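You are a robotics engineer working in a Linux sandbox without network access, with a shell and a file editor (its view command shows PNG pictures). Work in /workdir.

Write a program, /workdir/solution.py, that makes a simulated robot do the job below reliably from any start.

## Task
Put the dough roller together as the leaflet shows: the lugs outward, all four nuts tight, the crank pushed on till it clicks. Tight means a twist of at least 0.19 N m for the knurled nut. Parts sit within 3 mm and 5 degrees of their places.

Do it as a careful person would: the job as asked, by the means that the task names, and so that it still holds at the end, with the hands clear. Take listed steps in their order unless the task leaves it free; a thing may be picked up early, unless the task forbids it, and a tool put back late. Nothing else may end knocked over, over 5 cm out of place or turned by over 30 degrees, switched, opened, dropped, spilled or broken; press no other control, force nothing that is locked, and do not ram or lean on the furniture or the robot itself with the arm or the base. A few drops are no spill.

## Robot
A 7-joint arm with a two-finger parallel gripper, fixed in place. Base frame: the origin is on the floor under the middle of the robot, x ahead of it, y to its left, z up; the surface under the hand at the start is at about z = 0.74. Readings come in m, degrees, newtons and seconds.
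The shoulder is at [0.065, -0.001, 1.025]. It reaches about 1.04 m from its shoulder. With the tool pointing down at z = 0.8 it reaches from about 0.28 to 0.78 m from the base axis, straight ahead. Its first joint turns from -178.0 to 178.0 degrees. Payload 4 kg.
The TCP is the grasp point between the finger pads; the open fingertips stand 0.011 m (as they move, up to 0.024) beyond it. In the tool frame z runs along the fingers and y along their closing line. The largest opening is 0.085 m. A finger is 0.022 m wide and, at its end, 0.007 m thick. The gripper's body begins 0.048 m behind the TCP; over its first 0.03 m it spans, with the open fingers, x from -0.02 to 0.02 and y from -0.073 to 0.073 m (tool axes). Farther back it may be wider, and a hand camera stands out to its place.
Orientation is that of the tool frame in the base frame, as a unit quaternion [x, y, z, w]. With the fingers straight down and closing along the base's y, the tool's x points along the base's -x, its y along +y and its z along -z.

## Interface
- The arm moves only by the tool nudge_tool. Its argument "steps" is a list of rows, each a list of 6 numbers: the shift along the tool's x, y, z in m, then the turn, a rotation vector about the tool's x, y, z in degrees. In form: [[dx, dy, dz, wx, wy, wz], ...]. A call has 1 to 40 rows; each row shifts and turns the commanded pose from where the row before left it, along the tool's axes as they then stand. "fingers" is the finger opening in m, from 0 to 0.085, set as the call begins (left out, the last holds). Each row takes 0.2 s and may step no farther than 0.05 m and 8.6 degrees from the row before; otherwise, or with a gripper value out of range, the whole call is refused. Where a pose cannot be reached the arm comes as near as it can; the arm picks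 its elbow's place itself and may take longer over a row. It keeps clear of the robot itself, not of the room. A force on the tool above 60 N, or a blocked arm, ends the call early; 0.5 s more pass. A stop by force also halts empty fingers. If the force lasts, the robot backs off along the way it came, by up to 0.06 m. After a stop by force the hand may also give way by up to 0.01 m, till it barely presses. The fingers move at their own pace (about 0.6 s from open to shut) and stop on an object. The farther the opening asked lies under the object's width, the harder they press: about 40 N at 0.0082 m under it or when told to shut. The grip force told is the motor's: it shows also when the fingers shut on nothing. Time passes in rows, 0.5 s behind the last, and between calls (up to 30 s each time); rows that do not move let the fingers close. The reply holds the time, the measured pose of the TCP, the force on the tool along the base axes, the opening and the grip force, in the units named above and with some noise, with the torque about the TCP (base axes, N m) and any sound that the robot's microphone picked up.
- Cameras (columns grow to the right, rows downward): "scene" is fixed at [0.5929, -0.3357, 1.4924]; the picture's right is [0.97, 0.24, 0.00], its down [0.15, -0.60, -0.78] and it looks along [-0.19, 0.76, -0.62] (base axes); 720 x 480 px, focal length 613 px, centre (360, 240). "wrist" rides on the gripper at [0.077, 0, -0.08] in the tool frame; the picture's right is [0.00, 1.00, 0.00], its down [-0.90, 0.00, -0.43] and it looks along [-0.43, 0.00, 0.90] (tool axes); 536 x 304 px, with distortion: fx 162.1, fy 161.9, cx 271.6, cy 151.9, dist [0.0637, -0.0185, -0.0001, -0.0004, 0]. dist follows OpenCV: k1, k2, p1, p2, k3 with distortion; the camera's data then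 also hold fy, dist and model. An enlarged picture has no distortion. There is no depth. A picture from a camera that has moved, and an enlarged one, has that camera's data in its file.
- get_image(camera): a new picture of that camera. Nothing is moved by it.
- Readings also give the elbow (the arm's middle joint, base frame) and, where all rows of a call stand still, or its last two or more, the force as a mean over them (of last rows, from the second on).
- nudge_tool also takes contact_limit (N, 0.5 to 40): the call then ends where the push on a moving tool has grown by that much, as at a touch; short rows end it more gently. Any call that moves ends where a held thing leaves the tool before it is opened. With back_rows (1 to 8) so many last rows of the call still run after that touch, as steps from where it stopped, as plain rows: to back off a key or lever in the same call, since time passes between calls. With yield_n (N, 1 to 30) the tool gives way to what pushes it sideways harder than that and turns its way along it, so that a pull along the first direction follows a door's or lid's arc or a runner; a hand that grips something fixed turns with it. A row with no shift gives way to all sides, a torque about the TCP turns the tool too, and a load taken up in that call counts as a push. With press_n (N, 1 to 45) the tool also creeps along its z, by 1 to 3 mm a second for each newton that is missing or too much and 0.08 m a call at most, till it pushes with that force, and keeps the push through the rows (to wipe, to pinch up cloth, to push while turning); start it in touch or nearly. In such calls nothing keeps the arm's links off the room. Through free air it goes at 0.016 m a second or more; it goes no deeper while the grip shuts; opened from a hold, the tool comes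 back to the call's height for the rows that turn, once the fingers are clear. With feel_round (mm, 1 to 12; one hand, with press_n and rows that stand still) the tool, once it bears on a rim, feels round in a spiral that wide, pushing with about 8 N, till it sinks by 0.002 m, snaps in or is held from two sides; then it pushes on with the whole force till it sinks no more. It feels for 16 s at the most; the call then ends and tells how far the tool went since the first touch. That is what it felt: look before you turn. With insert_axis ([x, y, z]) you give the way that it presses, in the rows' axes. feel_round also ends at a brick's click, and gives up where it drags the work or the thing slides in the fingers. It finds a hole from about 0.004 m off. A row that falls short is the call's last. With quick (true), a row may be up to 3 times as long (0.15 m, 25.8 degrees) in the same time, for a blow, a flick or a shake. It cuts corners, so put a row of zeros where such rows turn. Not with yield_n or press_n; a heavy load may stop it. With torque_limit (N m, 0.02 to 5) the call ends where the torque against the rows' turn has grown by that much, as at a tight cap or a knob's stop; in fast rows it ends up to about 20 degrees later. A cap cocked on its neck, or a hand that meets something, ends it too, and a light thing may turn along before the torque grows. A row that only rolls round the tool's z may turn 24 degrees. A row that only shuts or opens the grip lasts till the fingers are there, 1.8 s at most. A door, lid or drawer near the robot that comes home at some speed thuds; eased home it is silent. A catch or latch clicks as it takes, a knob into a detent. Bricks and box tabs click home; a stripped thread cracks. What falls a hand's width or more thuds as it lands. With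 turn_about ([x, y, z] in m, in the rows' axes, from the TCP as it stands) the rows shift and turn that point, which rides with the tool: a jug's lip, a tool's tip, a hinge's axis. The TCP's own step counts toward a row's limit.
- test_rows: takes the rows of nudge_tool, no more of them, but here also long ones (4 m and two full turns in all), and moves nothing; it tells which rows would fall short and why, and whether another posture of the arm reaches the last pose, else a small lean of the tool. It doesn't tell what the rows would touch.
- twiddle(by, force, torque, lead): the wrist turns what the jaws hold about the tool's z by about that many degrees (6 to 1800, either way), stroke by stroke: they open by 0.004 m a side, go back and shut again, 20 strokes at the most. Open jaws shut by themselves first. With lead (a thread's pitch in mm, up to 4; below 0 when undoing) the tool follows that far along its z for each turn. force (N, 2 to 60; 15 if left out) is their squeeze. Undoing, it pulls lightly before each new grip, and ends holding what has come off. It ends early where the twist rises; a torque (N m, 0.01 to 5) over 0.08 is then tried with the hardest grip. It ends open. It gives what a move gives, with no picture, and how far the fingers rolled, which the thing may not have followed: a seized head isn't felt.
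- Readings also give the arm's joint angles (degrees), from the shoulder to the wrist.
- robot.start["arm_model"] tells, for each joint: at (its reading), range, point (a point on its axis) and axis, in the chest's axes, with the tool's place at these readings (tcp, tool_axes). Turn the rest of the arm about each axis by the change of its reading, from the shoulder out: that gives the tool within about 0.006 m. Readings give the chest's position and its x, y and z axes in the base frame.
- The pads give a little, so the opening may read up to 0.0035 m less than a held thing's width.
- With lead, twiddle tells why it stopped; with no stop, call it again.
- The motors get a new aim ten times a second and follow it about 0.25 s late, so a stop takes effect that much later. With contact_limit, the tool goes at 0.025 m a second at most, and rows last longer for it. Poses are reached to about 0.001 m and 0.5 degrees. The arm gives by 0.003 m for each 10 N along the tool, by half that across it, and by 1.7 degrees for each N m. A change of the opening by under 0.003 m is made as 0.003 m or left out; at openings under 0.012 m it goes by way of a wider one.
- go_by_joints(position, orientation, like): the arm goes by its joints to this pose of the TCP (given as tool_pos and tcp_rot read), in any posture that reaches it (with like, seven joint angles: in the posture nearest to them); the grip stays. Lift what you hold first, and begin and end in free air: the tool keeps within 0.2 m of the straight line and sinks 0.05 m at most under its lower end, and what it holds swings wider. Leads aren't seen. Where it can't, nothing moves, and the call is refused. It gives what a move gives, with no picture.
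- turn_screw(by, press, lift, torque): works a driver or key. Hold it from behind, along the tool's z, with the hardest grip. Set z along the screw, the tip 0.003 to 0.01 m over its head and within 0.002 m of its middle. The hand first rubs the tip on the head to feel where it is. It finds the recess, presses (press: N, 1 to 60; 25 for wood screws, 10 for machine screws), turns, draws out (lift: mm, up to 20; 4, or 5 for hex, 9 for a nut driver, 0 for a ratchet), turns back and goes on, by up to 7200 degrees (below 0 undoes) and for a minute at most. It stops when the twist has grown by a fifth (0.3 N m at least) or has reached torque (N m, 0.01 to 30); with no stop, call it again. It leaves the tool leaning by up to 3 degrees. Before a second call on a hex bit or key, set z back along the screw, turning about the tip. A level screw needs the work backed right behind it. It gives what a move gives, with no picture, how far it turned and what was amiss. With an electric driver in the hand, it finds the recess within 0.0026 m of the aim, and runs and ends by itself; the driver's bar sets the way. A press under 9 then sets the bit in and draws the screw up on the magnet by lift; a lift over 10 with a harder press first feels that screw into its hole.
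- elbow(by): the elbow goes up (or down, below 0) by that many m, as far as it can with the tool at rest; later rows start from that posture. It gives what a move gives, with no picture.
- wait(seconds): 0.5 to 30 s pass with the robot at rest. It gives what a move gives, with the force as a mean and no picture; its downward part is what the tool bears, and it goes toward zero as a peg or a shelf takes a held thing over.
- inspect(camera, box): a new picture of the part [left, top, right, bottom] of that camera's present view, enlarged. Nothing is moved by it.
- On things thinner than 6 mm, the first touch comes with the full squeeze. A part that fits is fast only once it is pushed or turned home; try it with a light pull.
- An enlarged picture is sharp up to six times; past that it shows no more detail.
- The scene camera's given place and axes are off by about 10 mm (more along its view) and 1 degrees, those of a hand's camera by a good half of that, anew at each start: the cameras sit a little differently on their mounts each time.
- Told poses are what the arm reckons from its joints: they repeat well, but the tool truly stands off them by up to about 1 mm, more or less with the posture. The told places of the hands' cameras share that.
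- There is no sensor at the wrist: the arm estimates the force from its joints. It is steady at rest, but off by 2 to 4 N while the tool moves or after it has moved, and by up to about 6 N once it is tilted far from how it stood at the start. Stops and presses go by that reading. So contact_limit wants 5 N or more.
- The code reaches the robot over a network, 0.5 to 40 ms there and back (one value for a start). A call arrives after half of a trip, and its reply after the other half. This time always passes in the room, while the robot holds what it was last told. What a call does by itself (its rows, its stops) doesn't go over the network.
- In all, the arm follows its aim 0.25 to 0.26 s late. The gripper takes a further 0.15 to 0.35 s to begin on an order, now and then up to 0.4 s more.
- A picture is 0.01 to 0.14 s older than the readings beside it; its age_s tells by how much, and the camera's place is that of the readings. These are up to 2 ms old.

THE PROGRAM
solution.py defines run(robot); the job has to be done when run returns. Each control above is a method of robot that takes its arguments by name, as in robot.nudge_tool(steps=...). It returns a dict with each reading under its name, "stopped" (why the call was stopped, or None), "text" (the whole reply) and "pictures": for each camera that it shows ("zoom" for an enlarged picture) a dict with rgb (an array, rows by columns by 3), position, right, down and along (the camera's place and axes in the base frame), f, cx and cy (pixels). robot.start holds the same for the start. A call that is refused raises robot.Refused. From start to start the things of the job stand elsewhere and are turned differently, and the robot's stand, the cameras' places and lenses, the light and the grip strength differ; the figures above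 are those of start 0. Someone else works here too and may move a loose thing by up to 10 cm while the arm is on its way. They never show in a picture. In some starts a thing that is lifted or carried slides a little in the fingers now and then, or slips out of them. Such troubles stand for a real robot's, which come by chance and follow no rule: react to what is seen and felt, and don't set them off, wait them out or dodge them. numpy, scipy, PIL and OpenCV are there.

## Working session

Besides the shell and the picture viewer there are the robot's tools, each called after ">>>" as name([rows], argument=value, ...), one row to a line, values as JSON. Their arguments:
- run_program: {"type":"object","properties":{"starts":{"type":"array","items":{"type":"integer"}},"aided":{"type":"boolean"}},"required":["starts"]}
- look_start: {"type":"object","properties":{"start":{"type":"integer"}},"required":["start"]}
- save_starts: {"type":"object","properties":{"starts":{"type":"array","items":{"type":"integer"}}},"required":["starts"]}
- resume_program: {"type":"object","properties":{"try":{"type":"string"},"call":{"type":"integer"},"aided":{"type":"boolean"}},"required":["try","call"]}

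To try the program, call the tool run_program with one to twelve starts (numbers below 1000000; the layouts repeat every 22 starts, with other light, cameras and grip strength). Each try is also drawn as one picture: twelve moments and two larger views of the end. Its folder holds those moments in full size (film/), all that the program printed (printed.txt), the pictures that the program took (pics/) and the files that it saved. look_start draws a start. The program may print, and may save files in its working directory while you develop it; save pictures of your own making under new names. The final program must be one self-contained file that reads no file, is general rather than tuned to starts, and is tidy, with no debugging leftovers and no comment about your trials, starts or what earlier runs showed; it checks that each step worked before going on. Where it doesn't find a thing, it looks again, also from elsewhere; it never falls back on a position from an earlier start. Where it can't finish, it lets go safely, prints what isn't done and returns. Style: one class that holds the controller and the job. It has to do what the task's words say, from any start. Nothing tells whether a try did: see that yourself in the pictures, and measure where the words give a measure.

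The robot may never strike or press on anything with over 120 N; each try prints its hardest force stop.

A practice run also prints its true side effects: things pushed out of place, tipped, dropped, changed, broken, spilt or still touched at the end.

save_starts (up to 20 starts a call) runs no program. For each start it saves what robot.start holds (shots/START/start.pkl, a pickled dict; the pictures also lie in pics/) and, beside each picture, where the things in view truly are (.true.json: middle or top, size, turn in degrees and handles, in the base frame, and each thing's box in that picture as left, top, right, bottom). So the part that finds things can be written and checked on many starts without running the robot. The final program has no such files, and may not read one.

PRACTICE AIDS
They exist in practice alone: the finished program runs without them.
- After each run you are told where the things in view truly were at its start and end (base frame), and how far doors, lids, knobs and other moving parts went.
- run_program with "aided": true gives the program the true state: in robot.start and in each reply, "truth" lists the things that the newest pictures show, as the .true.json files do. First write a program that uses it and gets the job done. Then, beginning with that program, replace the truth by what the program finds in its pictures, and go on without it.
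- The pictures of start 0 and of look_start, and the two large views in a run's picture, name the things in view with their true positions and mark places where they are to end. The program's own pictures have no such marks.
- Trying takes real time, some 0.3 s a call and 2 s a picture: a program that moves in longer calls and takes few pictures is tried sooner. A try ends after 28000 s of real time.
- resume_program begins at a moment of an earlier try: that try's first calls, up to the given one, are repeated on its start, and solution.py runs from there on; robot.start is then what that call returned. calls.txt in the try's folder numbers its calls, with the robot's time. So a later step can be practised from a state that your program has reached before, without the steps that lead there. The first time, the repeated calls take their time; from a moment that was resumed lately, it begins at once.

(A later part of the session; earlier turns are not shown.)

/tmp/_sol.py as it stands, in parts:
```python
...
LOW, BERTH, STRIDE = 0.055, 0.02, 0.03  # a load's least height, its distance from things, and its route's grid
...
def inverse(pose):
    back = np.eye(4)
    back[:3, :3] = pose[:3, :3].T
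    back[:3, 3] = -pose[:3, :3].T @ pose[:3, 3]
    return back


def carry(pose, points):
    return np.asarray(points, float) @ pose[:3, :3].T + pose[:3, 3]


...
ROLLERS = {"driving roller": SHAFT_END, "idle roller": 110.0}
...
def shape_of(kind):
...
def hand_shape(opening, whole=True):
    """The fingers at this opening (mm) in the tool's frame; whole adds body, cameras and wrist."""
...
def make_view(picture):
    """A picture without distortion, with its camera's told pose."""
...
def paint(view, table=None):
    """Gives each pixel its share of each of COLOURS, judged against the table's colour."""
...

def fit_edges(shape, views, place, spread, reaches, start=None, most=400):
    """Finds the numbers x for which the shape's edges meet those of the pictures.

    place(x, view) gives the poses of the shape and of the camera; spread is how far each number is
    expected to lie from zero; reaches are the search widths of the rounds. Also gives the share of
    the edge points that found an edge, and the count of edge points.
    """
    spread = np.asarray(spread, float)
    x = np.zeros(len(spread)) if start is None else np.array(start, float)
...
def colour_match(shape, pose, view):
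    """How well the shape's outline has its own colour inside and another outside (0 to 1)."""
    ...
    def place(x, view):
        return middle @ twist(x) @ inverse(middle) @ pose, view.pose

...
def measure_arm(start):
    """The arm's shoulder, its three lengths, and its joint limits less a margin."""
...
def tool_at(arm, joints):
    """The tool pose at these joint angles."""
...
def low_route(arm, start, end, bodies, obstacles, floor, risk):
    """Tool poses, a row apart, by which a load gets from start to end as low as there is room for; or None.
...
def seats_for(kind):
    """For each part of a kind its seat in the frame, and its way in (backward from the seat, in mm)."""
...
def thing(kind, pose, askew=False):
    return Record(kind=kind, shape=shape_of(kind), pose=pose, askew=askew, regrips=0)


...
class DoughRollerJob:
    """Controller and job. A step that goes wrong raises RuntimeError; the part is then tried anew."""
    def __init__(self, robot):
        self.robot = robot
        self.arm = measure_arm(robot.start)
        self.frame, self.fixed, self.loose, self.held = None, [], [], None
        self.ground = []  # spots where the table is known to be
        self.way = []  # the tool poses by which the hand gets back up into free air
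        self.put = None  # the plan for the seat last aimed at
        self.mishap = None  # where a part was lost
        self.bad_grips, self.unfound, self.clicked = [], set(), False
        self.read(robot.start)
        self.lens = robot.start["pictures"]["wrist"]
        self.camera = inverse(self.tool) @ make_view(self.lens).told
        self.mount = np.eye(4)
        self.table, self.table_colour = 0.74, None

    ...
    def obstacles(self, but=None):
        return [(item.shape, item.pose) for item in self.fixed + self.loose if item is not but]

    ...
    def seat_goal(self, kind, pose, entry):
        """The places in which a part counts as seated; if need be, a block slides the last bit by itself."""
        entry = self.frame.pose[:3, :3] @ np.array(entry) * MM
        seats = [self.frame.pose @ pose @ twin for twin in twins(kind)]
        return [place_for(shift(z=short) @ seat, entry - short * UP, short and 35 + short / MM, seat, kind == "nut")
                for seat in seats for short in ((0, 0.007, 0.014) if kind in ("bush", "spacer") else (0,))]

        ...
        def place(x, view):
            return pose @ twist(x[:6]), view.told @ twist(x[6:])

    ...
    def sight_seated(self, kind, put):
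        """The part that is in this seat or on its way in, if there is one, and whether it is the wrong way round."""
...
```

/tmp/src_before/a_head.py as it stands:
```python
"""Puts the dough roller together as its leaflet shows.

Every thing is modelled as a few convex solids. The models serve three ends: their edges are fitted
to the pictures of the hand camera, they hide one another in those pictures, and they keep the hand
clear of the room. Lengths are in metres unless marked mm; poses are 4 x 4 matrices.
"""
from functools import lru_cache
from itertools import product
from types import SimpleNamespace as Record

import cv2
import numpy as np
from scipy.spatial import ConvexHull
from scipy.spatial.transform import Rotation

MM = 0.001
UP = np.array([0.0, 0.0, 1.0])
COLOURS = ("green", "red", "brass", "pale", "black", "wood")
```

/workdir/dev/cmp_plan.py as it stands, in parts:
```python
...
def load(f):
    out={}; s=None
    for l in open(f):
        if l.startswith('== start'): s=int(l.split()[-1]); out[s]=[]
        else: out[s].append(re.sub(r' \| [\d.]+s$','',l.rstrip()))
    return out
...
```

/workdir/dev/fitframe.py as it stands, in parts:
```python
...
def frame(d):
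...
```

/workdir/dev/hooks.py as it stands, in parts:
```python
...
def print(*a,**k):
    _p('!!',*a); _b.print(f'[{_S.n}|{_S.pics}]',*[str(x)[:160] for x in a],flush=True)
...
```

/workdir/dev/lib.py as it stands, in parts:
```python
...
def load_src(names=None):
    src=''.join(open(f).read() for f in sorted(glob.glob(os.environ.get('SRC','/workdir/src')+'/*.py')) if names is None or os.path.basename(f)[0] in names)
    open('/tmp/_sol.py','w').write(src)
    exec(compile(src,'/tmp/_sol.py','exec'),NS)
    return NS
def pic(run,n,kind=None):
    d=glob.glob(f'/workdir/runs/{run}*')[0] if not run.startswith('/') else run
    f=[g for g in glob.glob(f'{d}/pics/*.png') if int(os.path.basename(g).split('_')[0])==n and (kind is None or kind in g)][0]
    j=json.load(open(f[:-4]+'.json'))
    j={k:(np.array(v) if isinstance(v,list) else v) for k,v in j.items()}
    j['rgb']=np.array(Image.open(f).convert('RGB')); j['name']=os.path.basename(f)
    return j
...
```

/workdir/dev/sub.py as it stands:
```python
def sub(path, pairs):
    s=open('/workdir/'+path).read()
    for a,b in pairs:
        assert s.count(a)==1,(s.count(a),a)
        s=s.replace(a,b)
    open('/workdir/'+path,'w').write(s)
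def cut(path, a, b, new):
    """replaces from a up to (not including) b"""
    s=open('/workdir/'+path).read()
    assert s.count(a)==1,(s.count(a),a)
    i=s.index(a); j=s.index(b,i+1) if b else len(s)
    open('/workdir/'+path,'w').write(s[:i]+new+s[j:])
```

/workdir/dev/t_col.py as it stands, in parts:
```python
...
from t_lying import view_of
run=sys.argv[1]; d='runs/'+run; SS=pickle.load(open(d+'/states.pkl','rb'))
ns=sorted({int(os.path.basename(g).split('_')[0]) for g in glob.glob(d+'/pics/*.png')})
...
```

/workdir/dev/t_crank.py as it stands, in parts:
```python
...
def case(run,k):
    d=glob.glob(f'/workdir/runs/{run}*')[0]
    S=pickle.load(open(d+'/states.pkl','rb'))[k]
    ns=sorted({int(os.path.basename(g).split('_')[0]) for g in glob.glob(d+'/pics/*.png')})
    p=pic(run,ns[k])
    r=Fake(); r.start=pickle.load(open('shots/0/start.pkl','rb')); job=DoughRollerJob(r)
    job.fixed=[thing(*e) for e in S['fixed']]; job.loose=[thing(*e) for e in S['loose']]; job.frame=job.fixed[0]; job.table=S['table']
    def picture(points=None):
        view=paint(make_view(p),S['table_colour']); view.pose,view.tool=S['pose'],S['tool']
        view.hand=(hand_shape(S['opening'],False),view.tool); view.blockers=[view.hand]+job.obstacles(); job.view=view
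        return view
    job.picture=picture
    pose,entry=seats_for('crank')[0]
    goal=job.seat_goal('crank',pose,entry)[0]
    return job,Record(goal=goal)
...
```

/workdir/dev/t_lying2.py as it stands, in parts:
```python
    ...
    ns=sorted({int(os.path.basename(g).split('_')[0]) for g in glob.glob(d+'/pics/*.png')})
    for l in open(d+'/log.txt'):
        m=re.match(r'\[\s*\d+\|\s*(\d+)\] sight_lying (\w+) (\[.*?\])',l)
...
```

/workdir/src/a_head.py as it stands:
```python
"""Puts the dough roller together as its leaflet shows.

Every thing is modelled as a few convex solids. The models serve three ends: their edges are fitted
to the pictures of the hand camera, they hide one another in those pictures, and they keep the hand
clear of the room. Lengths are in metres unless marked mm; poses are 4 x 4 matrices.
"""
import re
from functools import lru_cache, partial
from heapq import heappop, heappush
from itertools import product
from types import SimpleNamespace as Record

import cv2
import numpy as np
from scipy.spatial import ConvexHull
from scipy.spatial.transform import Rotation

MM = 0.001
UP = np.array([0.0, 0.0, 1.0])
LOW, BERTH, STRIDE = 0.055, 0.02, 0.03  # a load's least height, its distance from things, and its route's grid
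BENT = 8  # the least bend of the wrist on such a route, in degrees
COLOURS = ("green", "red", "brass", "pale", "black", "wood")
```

View /workdir/dev/m.png

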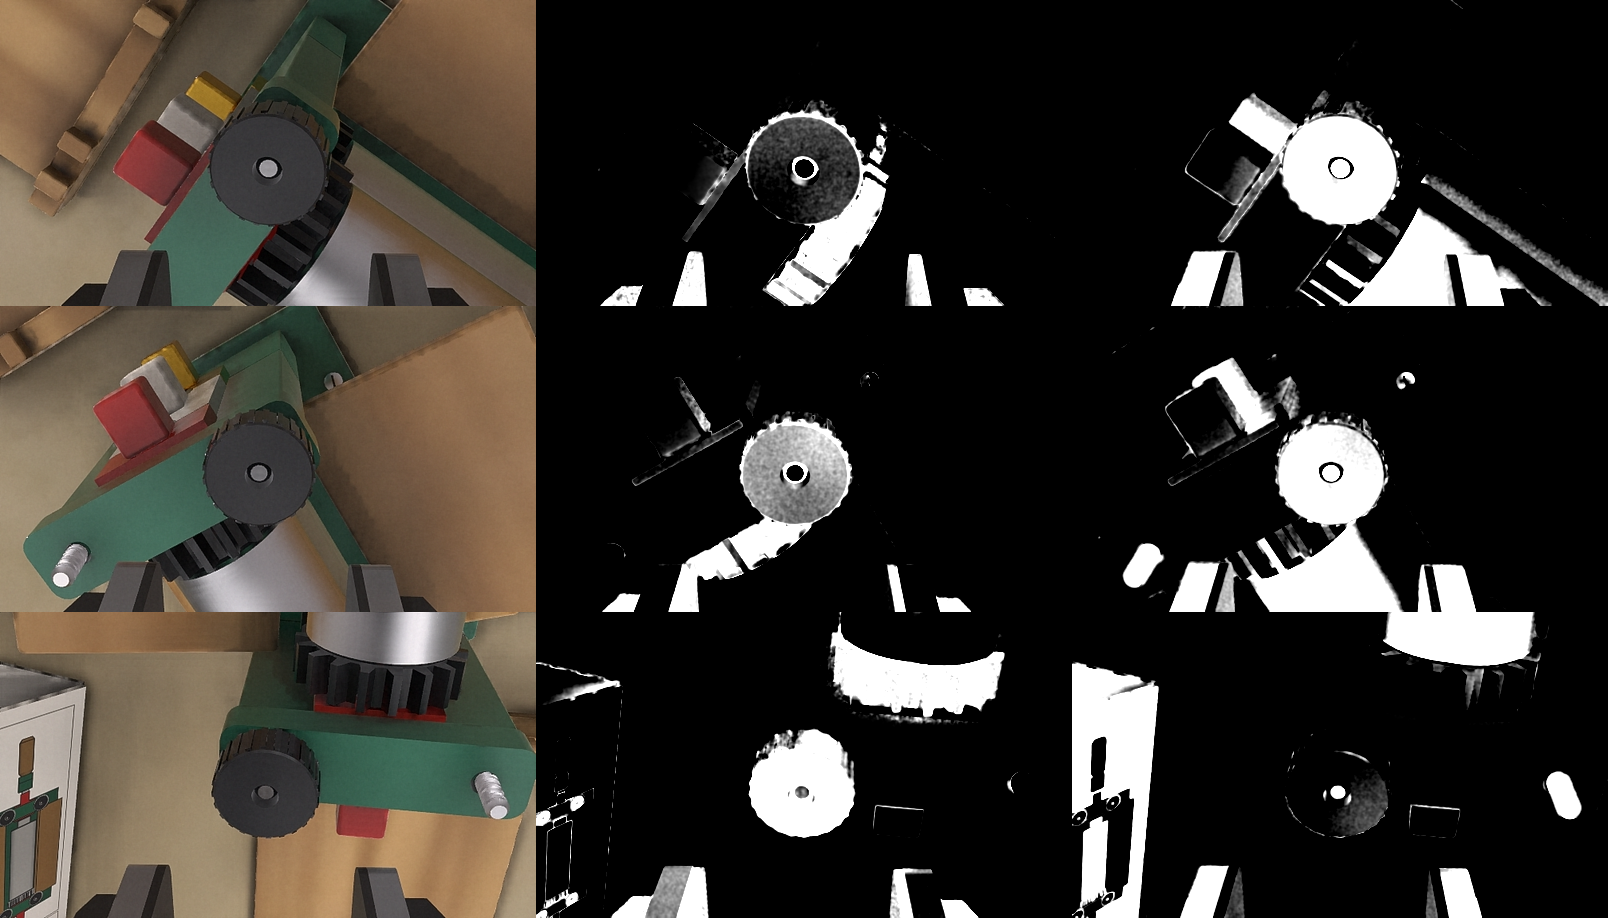

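```bash
cd /workdir && cat > dev/t_seat.py <<'E'
"""marks of sight_seated on recorded pictures: the logged seat, and empty seats in view"""
import sys,pickle,time,re; sys.path.insert(0,'/workdir/dev')
from lib import *
G=load_src(); globals().update(G)
class Fake: pass
START=pickle.load(open('shots/0/start.pkl','rb'))
def job_for(d,SS,ns,k):
    S=SS[k]; p=pic(os.path.basename(d),ns[k])
    r=Fake(); r.start=START; job=DoughRollerJob(r)
    job.fixed=[thing(*e) for e in S['fixed']]; job.loose=[thing(*e) for e in S['loose']]; job.frame=job.fixed[0]; job.table=S['table']
    def picture(points=None):
        view=paint(make_view(p),S['table_colour']); view.pose,view.tool=S['pose'],S['tool']
        view.hand=(hand_shape(S['opening'],False),view.tool); view.blockers=[view.hand]+job.obstacles(); job.view=view
        return view
    job.picture=picture
    return job
g=DoughRollerJob.sight_seated.__globals__; fe=g['fit_edges']; LOG=[]
def spy(shape,views,place,*a,**k):
    r=fe(shape,views,place,*a,**k)
    if len(r[0])==7: LOG.append((r[1]*r[2]/(r[2]+10),colour_match(shape,place(r[0],views[0])[0],views[0]),r[2]))
    return r
g['fit_edges']=spy
kinds=sys.argv[1].split(',')
for d in sorted(sum([glob.glob(f'runs/{r}_*') for r in sys.argv[2:]],[])):
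    SS=pickle.load(open(d+'/states.pkl','rb')); ns=sorted({int(os.path.basename(x).split('_')[0]) for x in glob.glob(d+'/pics/*.png')})
    for l in open(d+'/log.txt'):
        m=re.match(r'\[\s*\d+\|\s*(\d+)\] sight_seated ([a-z ]+) \[.*?\] (None|\()',l)
        if not m or m[2] not in kinds: continue
        k,kind=int(m[1]),m[2]; job=job_for(d,SS,ns,k); n=[t.kind for t in job.fixed].count(kind)
        todo=[('own' if m[3]!='None' else 'ownNone',kind,n)]
        if kind=='nut' and n in (0,2): todo.append(('empty','nut',n+1))
        if kind=='bridge': todo+=[('empty','nut',2*n),('empty','nut',2*n+1)]
        for tag,kd,i in todo:
            pose,entry=seats_for(kd)[i]; LOG.clear()
            job=job_for(d,SS,ns,k)
            if tag=='empty': job.fixed.append(thing(kind,job.frame.pose@seats_for(kind)[n][0]))
            part,_=job.sight_seated(kd,Record(goal=job.seat_goal(kd,pose,entry)[0]))
            s=max(LOG); b=max(LOG,key=lambda e:e[0]*e[1])
            print(os.path.basename(d),k,tag,kd.replace(' ','_'),'found' if part else 'none','share %.2f col %.2f n %d | mark %.2f'%(*s,np.sqrt(b[0]*b[1])),flush=True)
E
export OMP_NUM_THREADS=1 OPENBLAS_NUM_THREADS=1; (python3 dev/t_seat.py nut,bridge 031 027 > /tmp/s1.txt & python3 dev/t_seat.py nut,bridge 030 029 > /tmp/s2.txt; wait); cat /tmp/s1.txt /tmp/s2.txt > /tmp/seat_a.txt; wc -l /tmp/seat_a.txt; echo own nut lowest marks; grep " own nut" /tmp/seat_a.txt | sort -k14 -n | head -8; echo own nut lowest share;  grep " own nut" /tmp/seat_a.txt | sort -k7 -n | head -6; echo ownNone; grep ownNone /tmp/seat_a.txt; echo empty highest share; grep " empty" /tmp/seat_a.txt | awk '$11>40' | sort -k7 -n -r | head -8;  echo empty highest mark; grep " empty" /tmp/seat_a.txt | sort -k14 -n -r | head -5
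```

```text
506 /tmp/seat_a.txt
own nut lowest marks
030_start2019 113 own nut found share 0.53 col 0.25 n 164 | mark 0.37
027_start17 120 own nut found share 0.65 col 0.23 n 166 | mark 0.39
030_start2023 137 own nut found share 0.58 col 0.26 n 167 | mark 0.39
029_start2002 134 own nut found share 0.59 col 0.48 n 163 | mark 0.53
031_start2020 197 own nut found share 0.60 col 0.47 n 153 | mark 0.54
030_start2017 121 own nut found share 0.65 col 0.46 n 165 | mark 0.55
027_start9 165 own nut found share 0.44 col 0.72 n 162 | mark 0.56
027_start17 121 own nut found share 0.63 col 0.56 n 163 | mark 0.59
own nut lowest share
027_start9 165 own nut found share 0.44 col 0.72 n 162 | mark 0.56
029_start2014 172 own nut found share 0.50 col 0.81 n 161 | mark 0.64
029_start2014 150 own nut found share 0.51 col 0.76 n 163 | mark 0.62
030_start2028 128 own nut found share 0.52 col 0.80 n 162 | mark 0.64
030_start2014 132 own nut found share 0.53 col 0.80 n 160 | mark 0.65
030_start2019 113 own nut found share 0.53 col 0.25 n 164 | mark 0.37
ownNone
031_start2020 105 ownNone nut none share 0.56 col 0.16 n 157 | mark 0.30
031_start2023 133 ownNone nut none share 0.12 col 0.08 n 168 | mark 0.10
empty highest share
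030_start2019 102 empty nut none share 0.27 col 0.03 n 97 | mark 0.10
029_start2011 116 empty nut none share 0.27 col 0.00 n 66 | mark 0.00
031_start2029 87 empty nut none share 0.26 col 0.01 n 104 | mark 0.06
029_start2002 124 empty nut none share 0.26 col 0.00 n 93 | mark 0.03
027_start2002 121 empty nut none share 0.26 col 0.01 n 95 | mark 0.06
027_start18 109 empty nut none share 0.26 col 0.01 n 101 | mark 0.06
031_start2037 102 empty nut none share 0.25 col 0.02 n 112 | mark 0.08
031_start2033 105 empty nut none share 0.25 col 0.02 n 105 | mark 0.07
empty highest mark
029_start2014 150 empty nut found share 0.55 col 1.00 n 19 | mark 0.74
027_start2002 215 empty nut found share 0.51 col 0.92 n 31 | mark 0.69
030_start2020 117 empty nut found share 0.34 col 0.77 n 12 | mark 0.51
027_start9 145 empty nut found share 0.41 col 0.51 n 16 | mark 0.46
027_start2007 123 empty nut none share 0.24 col 0.00 n 31 | mark 0.25
```

```bash
cd /workdir && python3 - <<'E'
import sys; sys.path.insert(0,'dev')
from sub import sub
sub('dev/t_seat.py',[("""        for tag,kd,i in todo:""","""        up={'bush':'spacer','spacer':'pressure block','pressure block':'bridge'}.get(kind)
        if up: todo.append(('empty',up,n))
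        for tag,kd,i in todo:""")])
E
export OMP_NUM_THREADS=1 OPENBLAS_NUM_THREADS=1; K="bush,spacer,pressure block,driving roller,idle roller,crank"; (python3 dev/t_seat.py "$K" 031 027 > /tmp/s1.txt & python3 dev/t_seat.py "$K" 030 029 > /tmp/s2.txt; wait); cat /tmp/s1.txt /tmp/s2.txt /tmp/seat_a.txt > /tmp/seat_b.txt
for k in bush spacer pressure_block driving_roller idle_roller bridge crank; do echo "== $k"; grep " own $k" /tmp/seat_b.txt | sort -k14 -n | head -3;  grep " empty $k" /tmp/seat_b.txt | awk '$11>40' | sort -k7 -n -r | head -2; grep " empty $k" /tmp/seat_b.txt | awk '$11>40' | sort -k14 -n -r | head -2; done; grep ownNone /tmp/seat_b.txt
```

```text
== bush
031_start2023 46 own bush found share 0.70 col 0.55 n 236 | mark 0.62
030_start2023 55 own bush found share 0.70 col 0.57 n 237 | mark 0.63
031_start2023 41 own bush found share 0.73 col 0.54 n 236 | mark 0.63
== spacer
030_start2021 82 own spacer found share 0.51 col 0.51 n 209 | mark 0.51
027_start9 86 own spacer found share 0.47 col 0.65 n 203 | mark 0.56
029_start2009 64 own spacer found share 0.57 col 0.61 n 193 | mark 0.59
029_start2017 42 empty spacer none share 0.52 col 0.05 n 107 | mark 0.17
030_start2026 62 empty spacer none share 0.50 col 0.03 n 115 | mark 0.12
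031_start2029 45 empty spacer none share 0.31 col 0.00 n 221 | mark 0.29
031_start2034 57 empty spacer none share 0.34 col 0.03 n 169 | mark 0.28
== pressure_block
029_start2012 102 own pressure_block found share 0.77 col 0.76 n 246 | mark 0.77
031_start2029 82 own pressure_block found share 0.78 col 0.78 n 240 | mark 0.78
029_start2011 103 own pressure_block found share 0.81 col 0.77 n 242 | mark 0.79
030_start2021 56 empty pressure_block none share 0.49 col 0.00 n 171 | mark 0.00
027_start17 67 empty pressure_block none share 0.49 col 0.00 n 164 | mark 0.00
027_start2007 80 empty pressure_block none share 0.35 col 0.07 n 211 | mark 0.16
031_start2029 66 empty pressure_block none share 0.25 col 0.02 n 175 | mark 0.15
== driving_roller
031_start2033 56 own driving_roller found share 0.48 col 0.57 n 196 | mark 0.52
029_start2012 62 own driving_roller found share 0.48 col 0.59 n 197 | mark 0.53
029_start2014 55 own driving_roller found share 0.49 col 0.57 n 206 | mark 0.53
== idle_roller
027_start9 110 own idle_roller found share 0.50 col 0.83 n 222 | mark 0.64
029_start2012 89 own idle_roller found share 0.58 col 0.81 n 236 | mark 0.68
029_start2014 75 own idle_roller found share 0.53 col 0.87 n 236 | mark 0.68
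== bridge
030_start2024 107 own bridge found share 0.78 col 0.86 n 217 | mark 0.82
030_start2026 134 own bridge found share 0.80 col 0.84 n 235 | mark 0.82
031_start2020 100 own bridge found share 0.81 col 0.85 n 236 | mark 0.83
029_start2010 83 empty bridge none share 0.30 col 0.01 n 236 | mark 0.18
029_start2010 134 empty bridge none share 0.28 col 0.04 n 225 | mark 0.19
027_start17 92 empty bridge none share 0.24 col 0.00 n 240 | mark 0.23
027_start17 102 empty bridge none share 0.28 col 0.13 n 241 | mark 0.23
== crank
030_start2019 141 own crank found share 0.50 col 0.69 n 278 | mark 0.59
027_start9 171 own crank found share 0.54 col 0.73 n 271 | mark 0.62
030_start2021 162 own crank found share 0.59 col 0.70 n 282 | mark 0.64
027_start2002 50 ownNone bush none share 0.33 col 0.04 n 197 | mark 0.13
029_start2002 165 ownNone crank none share 0.12 col 0.14 n 231 | mark 0.13
029_start2013 165 ownNone crank none share 0.11 col 0.09 n 246 | mark 0.13
029_start2014 183 ownNone crank found share 0.56 col 0.75 n 271 | mark 0.65
030_start2027 173 ownNone crank none share 0.14 col 0.14 n 230 | mark 0.14
031_start2020 105 ownNone nut none share 0.56 col 0.16 n 157 | mark 0.30
031_start2023 133 ownNone nut none share 0.12 col 0.08 n 168 | mark 0.10
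```

```bash
cd /workdir && for r in 029 030 031; do echo "run $r routes $(cat runs/${r}_*/log.txt | grep -c '\] route [0-9]') none $(cat runs/${r}_*/log.txt | grep -c '\] route None')  slips $(cat runs/${r}_*/log.txt | grep -c '!! .*left the fingers')"; done; grep -H '\] route None' runs/030_*/log.txt runs/031_*/log.txt | sed 's/runs.//; s/.log.txt//' | cut -c1-170; grep -n "BENT\|^LOW\|BERTH\|STRIDE" src/a_head.py src/b_geom.py src/c_models.py | head; sed -n 140,160p dev/hooks.py
```

```text
run 029 routes 212 none 20  slips 20
run 030 routes 211 none 12  slips 15
run 031 routes 202 none 13  slips 15
030_start2014:[143| 51] route None 0.0s [82.0, 55.0, 0.0, 60.0, -0.0, 73.0, -132.0] [49.0, 13.0, 0.0, 128.0, -85.0, -7.0, -8.0]
030_start2019:[166| 54] route None 0.0s [79.0, 63.0, 0.0, 41.0, -4.0, 80.0, -135.0] [54.0, 14.0, 0.0, 128.0, -86.0, -6.0, -11.0]
030_start2019:[233| 69] route None 10.0s [18.0, 45.0, 0.0, 95.0, -29.0, 46.0, 115.0] [23.0, 46.0, 0.0, 81.0, 23.0, 60.0, -115.0]
030_start2020:[113| 46] route None 0.0s [-25.0, 77.0, 0.0, 49.0, -42.0, 105.0, 144.0] [62.0, 46.0, 0.0, 92.0, -90.0, -53.0, 49.0]
030_start2021:[147| 47] route None 0.0s [75.0, 55.0, 0.0, 59.0, 0.0, 66.0, -114.0] [44.0, 19.0, 0.0, 126.0, 3.0, -10.0, -93.0]
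030_start2021:[671|147] route None 0.0s [77.0, 52.0, 0.0, 138.0, 20.0, -66.0, -4.0] [84.0, 71.0, 0.0, 35.0, 1.0, 108.0, 1.0]
030_start2023:[180| 58] route None 0.0s [71.0, 53.0, 0.0, 64.0, 0.0, 63.0, -144.0] [35.0, 19.0, 0.0, 125.0, 36.0, -10.0, -119.0]
030_start2024:[173| 55] route None 0.0s [82.0, 55.0, 0.0, 59.0, -5.0, 63.0, -124.0] [55.0, 20.0, 0.0, 124.0, -8.0, -10.0, -89.0]
030_start2024:[351| 92] route None 14.9s [51.0, 75.0, 0.0, 22.0, 9.0, 79.0, 113.0] [47.0, 36.0, 0.0, 71.0, 10.0, 73.0, 85.0]
030_start2025:[157| 50] route None 0.0s [87.0, 47.0, 0.0, 77.0, -9.0, 57.0, -129.0] [57.0, 14.0, 0.0, 127.0, -69.0, -3.0, -30.0]
030_start2027:[156| 48] route None 0.0s [92.0, 60.0, 0.0, 48.0, -0.0, 72.0, 49.0] [73.0, 18.0, 0.0, 128.0, -71.0, -21.0, 139.0]
030_start2028:[149| 49] route None 0.0s [78.0, 67.0, 0.0, 32.0, -7.0, 84.0, -114.0] [58.0, 14.0, 0.0, 127.0, -83.0, -4.0, -17.0]
031_start2020:[112| 45] route None 0.0s [-24.0, 77.0, 0.0, 48.0, -42.0, 106.0, 143.0] [63.0, 46.0, 0.0, 92.0, -89.0, -53.0, 48.0]
031_start2023:[152| 49] route None 0.0s [71.0, 53.0, 0.0, 64.0, -0.0, 63.0, -144.0] [36.0, 19.0, 0.0, 125.0, 33.0, -10.0, -116.0]
031_start2023:[528|120] route None 13.8s [63.0, 71.0, 0.0, 46.0, 42.0, 71.0, 70.0] [7.0, 71.0, 0.0, 39.0, -11.0, 109.0, -17.0]
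031_start2029:[146| 53] route None 0.0s [37.0, 61.0, 0.0, 47.0, -0.0, 73.0, -149.0] [11.0, 18.0, 0.0, 128.0, -40.0, -13.0, -58.0]
031_start2030:[217| 72] route None 0.0s [-22.0, 40.0, 0.0, 91.0, -0.0, 49.0, -118.0] [-72.0, 17.0, 0.0, 128.0, 70.0, -20.0, -138.0]
031_start2032:[138| 49] route None 0.0s [70.0, 57.0, 0.0, 55.0, -2.0, 73.0, -112.0] [34.0, 13.0, 0.0, 128.0, -89.0, 6.0, 8.0]
031_start2032:[533|126] route None 13.8s [65.0, 76.0, 0.0, 48.0, 51.0, 85.0, -129.0] [93.0, 71.0, 0.0, 51.0, 34.0, 102.0, -144.0]
031_start2034:[370|106] route None 15.4s [-44.0, 76.0, 0.0, 16.0, 9.0, 84.0, -67.0] [-65.0, 34.0, 0.0, 107.0, 2.0, 28.0, -7.0]
031_start2034:[408|116] route None 0.0s [-77.0, 37.0, 0.0, 139.0, 31.0, -36.0, -3.0] [-91.0, 58.0, 0.0, 78.0, -42.0, 79.0, -37.0]
031_start2035:[148| 47] route None 0.0s [78.0, 51.0, 0.0, 69.0, -0.0, 61.0, -123.0] [44.0, 19.0, 0.0, 126.0, 6.0, -10.0, -95.0]
031_start2036:[143| 52] route None 0.0s [82.0, 54.0, 0.0, 61.0, -0.0, 72.0, -133.0] [50.0, 14.0, 0.0, 128.0, -87.0, -8.0, -6.0]
031_start2037:[151| 59] route None 0.0s [33.0, 45.0, 0.0, 81.0, -2.0, 59.0, -108.0] [9.0, 14.0, 0.0, 127.0, -90.0, -5.0, -7.0]
031_start2038:[195| 62] route None 0.0s [70.0, 51.0, 0.0, 67.0, -0.0, 62.0, -119.0] [27.0, 20.0, 0.0, 123.0, 60.0, -14.0, -137.0]
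src/a_head.py:20:LOW, BERTH, STRIDE = 0.055, 0.02, 0.03  # a load's least height, its distance from things, and its route's grid
src/a_head.py:21:BENT = 8  # the least bend of the wrist on such a route, in degrees
    _p('leaflet',_S.marks,L and _inframe(L[0].pose),f'{_S.cpu:.1f}s')
    if L: _overlay(_S.view,[(L[0].shape,L[0].pose)],'leaflet')
_wrap('find_leaflet',_fl2,lambda self:setattr(_S,'marks',[]))
_lr=low_route
def low_route(*a):
    t=_time.process_time(); r=_lr(*a); _S.route=r
    _p('route',r and len(r),f'{_time.process_time()-t:.1f}s',_r(posture(a[0],a[1]) if posture(a[0],a[1]) is not None else [0],0),_r(posture(a[0],a[2]),0)); return r
_wrap('carry_low',lambda self,r,way:r and _p('carried t',round(self.reply['clock']-_S.t0,1),'j',_r(self.reply['joint angles'],0),'miss',_r(gap(self.tool,way[2]),4)),lambda self,way:setattr(_S,'t0',self.reply['clock']))
```

```bash
cd /workdir && for f in runs/029_*/log.txt runs/030_*/log.txt runs/031_*/log.txt; do awk -v f=$f '/\] route /{route=$0} /\] choose /{route="(no route yet)"} /left the tool/{call=$0} /!! .*left the fingers/{ r=route; sub(/.*\] route /,"",r); c=call; sub(/.*\. /,"",c); split(c,a," "); m=$0; sub(/.*!! /,"",m); sub(/:.*/,"",m); print f, substr($0,1,9), m, "|", substr(r,1,14), "|", (call ~ /go_by/ ? "joints":"rows"), (call ~ /thud/ ? "thud":"")}' $f; done | sed 's/runs.//; s/.log.txt//'
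```

```text
029_start2002 [178| 58] bush | 33 0.1s [17.0, | rows 
029_start2002 [303| 86] spacer | 31 0.1s [19.0, | rows 
029_start2002 [562|137] nut | 30 0.2s [66.0, | rows thud
029_start2002 [730|164] crank | 24 0.1s [30.0, | rows 
029_start2010 [ 79| 35] bush | (no route yet) | rows 
029_start2010 [420|112] pressure block | 21 0.2s [7.0,  | rows 
029_start2010 [563|146] bridge | 58 1.2s [76.0, | rows 
029_start2013 [317| 80] pressure block | 35 0.2s [10.0, | rows 
029_start2013 [397|100] pressure block | None 0.0s [17. | rows thud
029_start2013 [479|117] bridge | (no route yet) | rows 
029_start2013 [769|164] crank | 21 0.1s [25.0, | rows 
029_start2014 [380| 98] bridge | 35 0.4s [53.0, | rows 
029_start2014 [418|106] bridge | 32 0.3s [42.0, | rows 
029_start2014 [523|128] nut | 35 0.7s [43.0, | rows 
029_start2015 [268| 86] spacer | (no route yet) | rows 
029_start2015 [632|155] nut | 27 0.1s [-30.0 | rows 
029_start2017 [127| 47] bush | 59 0.1s [-39.0 | rows 
029_start2017 [529|136] nut | 34 0.3s [5.0,  | rows 
029_start2017 [630|155] nut | (no route yet) | rows 
029_start2017 [668|165] nut | None 0.0s [-41 | rows thud
030_start2017 [ 84| 40] bush | (no route yet) | rows 
030_start2017 [141| 54] bush | 68 3.7s [-23.0 | rows 
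030_start2017 [527|130] nut | 34 0.3s [6.0,  | rows 
030_start2021 [ 98| 38] bush | 43 0.3s [32.0, | rows 
030_start2021 [206| 59] spacer | 24 0.1s [19.0, | rows 
030_start2021 [541|125] nut | (no route yet) | rows 
030_start2023 [ 90| 40] bush | 69 4.0s [24.0, | rows 
030_start2023 [306| 82] pressure block | 69 0.7s [-5.0, | rows 
030_start2023 [515|119] bridge | 60 0.6s [86.0, | rows thud
030_start2025 [226| 62] spacer | 40 0.5s [65.0, | rows 
030_start2026 [ 86| 40] bush | (no route yet) | rows 
030_start2026 [234| 73] spacer | 50 1.2s [-23.0 | rows 
030_start2027 [380| 94] bridge | 58 0.6s [101.0 | rows 
030_start2027 [554|121] nut | 22 0.1s [33.0, | rows 
030_start2027 [794|172] crank | 19 0.1s [30.0, | rows 
031_start2020 [593|148] nut | (no route yet) | joints 
031_start2020 [717|185] nut | (no route yet) | joints 
031_start2020 [752|196] nut | (no route yet) | joints 
031_start2023 [134| 45] bush | 59 0.2s [15.0, | rows 
031_start2023 [304| 76] pressure block | 22 0.1s [14.0, | rows 
031_start2023 [610|132] nut | 23 0.2s [13.0, | rows thud
031_start2030 [245| 78] spacer | 59 0.6s [-85.0 | rows 
031_start2030 [348| 97] spacer | 49 0.2s [-74.0 | rows 
031_start2030 [507|135] pressure block | 47 0.2s [-99.0 | rows 
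031_start2030 [655|168] bridge | 64 0.6s [-2.0, | rows 
031_start2030 [894|210] crank | (no route yet) | rows 
031_start2033 [635|141] nut | 65 5.6s [63.0, | rows 
031_start2034 [152| 60] bush | 29 0.2s [-73.0 | rows 
031_start2034 [374|106] pressure block | None 15.4s [-4 | rows thud
031_start2034 [411|116] pressure block | None 0.0s [-77 | joints thud
```

```bash
cd /workdir && cat > dev/t_route3.py <<'E'
"""low_route on logged carries that found none"""
import sys,pickle,time,re; sys.path.insert(0,'/workdir/dev')
from lib import *
G=load_src(); globals().update(G)
arm=measure_arm(pickle.load(open('shots/0/start.pkl','rb')))
def cases(pats,none=True):
  for d in sorted(sum([glob.glob(f'runs/{r}*') for r in pats],[])):
    if not os.path.exists(d+'/log.txt'): continue
    SS=pickle.load(open(d+'/states.pkl','rb'))
    for l in open(d+'/log.txt'):
        m=re.match(r'\[\s*\d+\|\s*(\d+)\] route (\w+) ([\d.]+)s (\[.*?\]) (\[.*?\])',l)
        if not m or (m[2]=='None')!=none: continue
        S=SS[int(m[1])]
        if not S['held'] or len(eval(m[4]))<7: continue
        kind,gp,w=S['held']; a,b=(tool_at(arm,np.array(eval(x))) for x in (m[4],m[5]))
        a=S['tool']
        obst=[(shape_of(k),p) for k,p in S['fixed']+S['loose']]
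        F=S['fixed'][0][1]; ground=list(carry(F,shape_of('frame').vertices)[:,:2])+[p[:2,3] for s in SS.values() for k,p in s['loose']]
        bodies=[(hand_shape(round(w)),np.eye(4)),(shape_of(kind),inverse(gp))]
        yield os.path.basename(d),int(m[1]),kind,m,F,(arm,a,b,bodies,obst,S['table']+LOW,partial(peril,F,ConvexHull(np.array(ground)).equations))
if __name__=='__main__':
  for run,k,kind,m,F,args in cases(['029','030','031']):
    if kind in ROLLERS: continue
    t=time.time(); r=low_route(*args)
    f=lambda p:np.round(carry(inverse(F),p[:3,3])*1000).astype(int).tolist()
    print(run,k,kind,m[4],m[5],f(args[1]),f(args[2]),'->',r and (len(r),round(max(p[2,3] for p in r)-.74,3)),'%.1fs'%(time.time()-t),flush=True)
E
python3 dev/t_route3.py
```

```text
029_start2002 116 pressure block [51.0, 75.0, 0.0, 19.0, 9.0, 83.0, 113.0] [47.0, 36.0, 0.0, 71.0, 11.0, 73.0, 85.0] [61, 194, 73] [129, 4, 229] -> None 13.6s
029_start2010 81 pressure block [8.0, 53.0, 0.0, 77.0, -20.0, 61.0, 128.0] [64.0, 34.0, 0.0, 78.0, 19.0, 76.0, -115.0] [184, -16, 44] [-125, -2, 225] -> None 12.5s
029_start2010 124 pressure block [12.0, 64.0, 0.0, 50.0, 9.0, 91.0, 19.0] [-14.0, 56.0, 0.0, 138.0, 40.0, -74.0, 10.0] [273, -67, 66] [249, -90, 77] -> None 0.0s
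029_start2010 129 pressure block [14.0, 67.0, 0.0, 44.0, 8.0, 98.0, 15.0] [-21.0, 51.0, 0.0, 123.0, 75.0, -57.0, -7.0] [253, -63, 71] [246, -88, 77] -> None 0.0s
029_start2010 183 nut [65.0, 76.0, 0.0, 48.0, 51.0, 85.0, -128.0] [36.0, 48.0, 0.0, 120.0, -89.0, -54.0, 14.0] [-32, 132, 37] [255, -122, 82] -> None 0.0s
029_start2012 97 pressure block [-44.0, 76.0, 0.0, 15.0, 9.0, 85.0, -68.0] [-57.0, 40.0, 0.0, 95.0, 18.0, 48.0, -106.0] [149, 126, 70] [46, -175, 83] -> None 12.6s
029_start2012 128 nut [-22.0, 64.0, 0.0, 54.0, 24.0, 74.0, 58.0] [-63.0, 58.0, 0.0, 60.0, 4.0, 87.0, 7.0] [-67, 138, 41] [59, -170, 80] -> None 15.4sTraceback (most recent call last):
  File "/workdir/dev/t_route3.py", line 24, in <module>
    t=time.time(); r=low_route(*args)
                     ~~~~~~~~~^^^^^^^
  File "/tmp/_sol.py", line 862, in low_route
    if first is None or min(first[5], last[5]) < BENT:
                                      ~~~~^^^
TypeError: 'NoneType' object is not subscriptable
```

```bash
cd /workdir && awk -F'[][|]' '$2>=484 && $2<=520' runs/031_start2033/log.txt | cut -c1-300 | sed 's/F \[.*op/op/'; awk -F'[][|]' '$2>=296 && $2<=312' runs/031_start2033/log.txt | cut -c1-200
```

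```text
[484|117]    . elbow j [41.0, 58.0, -12.0, 40.0, 11.0, 83.0, 60.0] -> [41.0, 58.0, -12.0, 40.0, 11.0, 83.0, 60.0] tool moved [0.4, -0.1, 0.0] None
[486|117]    . elbow j [37.0, 40.0, -16.0, 61.0, 12.0, 81.0, 68.0] -> [38.0, 40.0, -16.0, 61.0, 12.0, 81.0, 68.0] tool moved [0.1, 0.2, -0.1] None
[486|117] carried t 9.6 j [38.0, 40.0, -16.0, 61.0, 12.0, 81.0, 68.0] miss [0.0011, 0.3224]
[488|118] sight_held share 0.67 0.67 167 moved [0.1, -0.0, 0.1] -0.9 0.2s [-97.7, 28.5, 185.0] yaw -180.0 tilt 0.9 err [-0.6, -0.1, -0.6] yaw 89.9 vs -86.0 tilt 1
[488|118] sight_frame share 0.46 77 x [0.02, -0.15, 0.23, 0.12, -0.03, -0.22]
[489|118] settled [-0.08, -0.23, -0.39] 0.24 lean 0>-149 j4 66 j6 75 j7 75
[489|118] short 17.61 off [-0.08, -0.23, 17.61] F [0.7, 2.1, 0.0]
[490|118] short 5.31 off [0.42, 0.58, 5.31] F [0.1, 1.1, 4.0]
[491|118]    . twiddle 0 {'by': 360.0, 'force': 15.0, 'torque': 0.304, 'lead': 1.0} t 859.4 op 0.0386 0.0 j [54.0, 41.0, 19.0, 68.0, -13.0, 74.0, -95.0] | fingers rolled: 360.0 / strokes: 3
[491|118] short 4.31 off [1.22, 1.08, 4.31] F [1.7, 1.4, -0.8]
[492|118]    . twiddle 0 {'by': 360.0, 'force': 15.0, 'torque': 0.304, 'lead': 1.0} t 891.9 op 0.0386 0.0 j [52.0, 41.0, 17.0, 67.0, -11.0, 74.0, -96.0] | fingers rolled: 360.0 / strokes: 3
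[492|118] short 3.01 off [0.92, 0.88, 3.01] F [2.4, 0.9, -0.5]
[493|118]    . twiddle 0 {'by': 360.0, 'force': 15.0, 'torque': 0.304, 'lead': 1.0} t 923.5 op 0.0382 0.1 j [52.0, 41.0, 15.0, 67.0, -10.0, 74.0, -97.0] | fingers rolled: 360.0 / strokes: 3
[493|118] short 2.51 off [0.92, 0.88, 2.51] F [0.9, 0.8, -0.9]
[494|118]    . twiddle 0 {'by': 360.0, 'force': 15.0, 'torque': 0.304, 'lead': 1.0} t 955.4 op 0.0382 0.2 j [51.0, 41.0, 14.0, 66.0, -10.0, 75.0, -98.0] | fingers rolled: 360.0 / strokes: 3
[494|118] short 2.11 off [2.12, 1.18, 2.11] F [-0.5, 1.0, -0.3]
[495|118]    . twiddle 0 {'by': 360.0, 'force': 15.0, 'torque': 0.304, 'lead': 1.0} t 987.1 op 0.0382 0.0 j [51.0, 42.0, 14.0, 66.0, -10.0, 75.0, -98.0] | fingers rolled: 360.0 / strokes: 3
[495|118] short 0.21 off [1.52, 1.58, 0.21] F [0.4, -0.2, -0.6]
[496|118]    . twiddle 0 {'by': 360.0, 'force': 15.0, 'torque': 0.304, 'lead': 1.0} t 1028.5 opped: it turns too hard, or the strokes slip, at about 0.24 N m
[496|118] !! nut: the nut could not be turned (it turns too hard, or the strokes slip, at about 0.24 N m)
[502|119] sight_frame share 0.49 181 x [-0.1, -0.2, 0.75, 0.13, 0.03, -0.13]
[502|119] sight_seated nut [0.65, 0.66, 0.2, 0.23, 0.22] ([-0.11, 0.03, -0.31], 0.66, 'err [-0.0, 0.3, -0.9] yaw 89.9 vs -84.0 tilt 0')
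[505|119] short -0.39 off [-0.28, -0.02, -0.39] F [1.0, 1.4, -0.7]
[506|119]    . twiddle 0 {'by': 360.0, 'force': 15.0, 'torque': 0.304, 'lead': 1.0} t 1059.9 opped: the twist at the wrist rose to the torque asked for
[506|119] short -0.39 off [0.02, 0.78, -0.39] F [0.3, 0.5, -1.9]
[507|119]    . twiddle 0 {'by': 90.0, 'force': 15.0, 'torque': 0.456, 'lead': 1.0} t 1068.8 op 0.0378 0.1 j [49.0, 40.0, 10.0, 68.0, -6.0, 72.0, -30.0] | fingers rolled: 90.0 / strokes: 2
[507|119] short -0.69 off [0.72, 1.48, -0.69] F [0.9, 0.4, -1.0]
[508|119]    . twiddle 0 {'by': 360.0, 'force': 15.0, 'torque': 0.304, 'lead': 1.0} t 1081.2 opped: the twist at the wrist rose to the torque asked for
[508|119] short -0.29 off [1.41, 2.58, -0.29] F [1.5, 0.9, -0.7]
[509|119]    . twiddle 0 {'by': 90.0, 'force': 15.0, 'torque': 0.456, 'lead': 1.0} t 1098.7 op 0.0382 0.1 j [55.0, 41.0, 21.0, 69.0, -14.0, 73.0, -104.0] | fingers rolled: 90.0 / strokes: 3
[513|120] sight_frame share 0.71 129 x [0.37, 0.23, 0.37, -0.55, -0.1, -0.32]
[513|120] sight_seated nut [0.61, 0.61, 0.18, 0.18, 0.13] ([0.13, 0.01, -0.08], 0.83, 'err [-0.1, 0.0, -0.7] yaw 89.9 vs -111.0 tilt 0')
[513|120] == fitted nut clock 1102.4
[513|120] choose nut seat w26 cost 6 at [183.2, -86.9, 0.0] yaw 90.0 tilt 0.0 lean 0>-78 j4 131 j6 17 j7 -7 2.3s
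[520|122] sight_lying True [0.62, 0.63] [182.9, -87.2, 0.4] yaw 88.3 tilt 0.0 err [0.3, 0.4, -0.1] yaw -1.8 vs 71.0 tilt 0
[296| 82]    . nudge_tool 5 {'contact_limit': 6.0} t 503.6 F [0.4, -0.8, -2.7] T [-0.03, 0.13, -0.01] op 0.0437 29.7 j [26.0, 33.0, -11.0, 89.0, -2.0, 59.0, 55.0] | stopped in row 3: touch
[296| 82] short 12.71 off [-0.78, 0.43, 12.71] F [0.8, 0.4, -2.7]
[297| 82]    . nudge_tool 3 {'press_n': 8.0, 'feel_round': 3.0, 'insert_axis': [-0.101, 0.096, 0.99]} t 509.8 F [-0.4, 0.5, -1.9] T [0.09, 0.02, 0.0] op 0.0437 29.6 j [30.0, 35.0, -9.0, 87.0, 1.0, 62.
[297| 82] short 2.91 off [0.62, 3.24, 2.91] F [-0.5, -0.4, -1.9]
[298| 82]    . nudge_tool 2 {'contact_limit': 6.0} t 510.9 F [-0.3, 0.1, -1.8] T [-0.12, 0.01, -0.04] op 0.0437 29.9 j [30.0, 35.0, -9.0, 87.0, 1.0, 62.0, 50.0] | stopped in row 2: touch
[298| 82] short 2.91 off [0.52, 3.14, 2.91] F [-0.1, -0.3, -1.8]
[299| 82] short 4.71 off [-0.38, 3.24, 4.71] F [0.4, -0.2, -5.8]
[300| 82]    . nudge_tool 2 {'contact_limit': 6.0} t 512.9 F [-0.1, -1.2, -4.3] T [0.31, -0.01, 0.01] op 0.0437 29.4 j [30.0, 35.0, -9.0, 87.0, 1.0, 62.0, 50.0] | stopped in row 2: touch
[300| 82] short 2.61 off [-0.48, 3.34, 2.61] F [1.2, -0.1, -4.3]
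[301| 82]    . nudge_tool 2 {'contact_limit': 6.0} t 514.0 F [-0.7, -1.9, -3.0] T [0.35, -0.13, -0.02] op 0.0437 29.8 j [30.0, 35.0, -9.0, 87.0, 1.0, 62.0, 50.0] | stopped in row 2: touch
[301| 82] short 2.61 off [0.02, 3.24, 2.61] F [1.9, -0.7, -3.0]
[301| 82] !! idle roller: the idle roller did not go in
[304| 83] sight_held share 0.61 0.61 317 moved [0.0, -0.1, 0.1] 6.2 0.4s [0.3, -0.5, 312.9] yaw -0.6 tilt 23.4 err [0.4, -0.0, -0.7] yaw -90.6 vs 169.0 tilt 96
[307| 84] sight_held share 0.58 0.58 315 moved [0.1, 0.0, -0.3] 0.3 0.4s [0.7, 0.2, 168.2] yaw 0.2 tilt 11.2 err [-0.0, 0.6, -0.4] yaw -89.9 vs -180.0 tilt 90
[307| 84] sight_frame share 0.73 225 x [-0.18, 0.56, 0.52, 0.31, 0.28, 0.14]
[311| 84] settled [-0.02, -0.27, 0.33] 0.13 lean 6>-98 j4 94 j6 55 j7 46
[311| 84] short 32.33 off [-0.02, -0.27, 32.33] F [1.3, 0.8, -5.0]
[312| 84]    . nudge_tool 9 {'contact_limit': 6.0} t 531.7 F [0.8, 0.8, -3.9] T [-0.01, 0.2, -0.09] op 0.0437 29.8 j [40.0, 30.0, -2.0, 96.0, 7.0, 50.0, 44.0] | stopped in row 9: touch
[312| 84] short -0.47 off [-0.13, 0.05, -0.47] F [-0.8, 0.8, -3.9]
```

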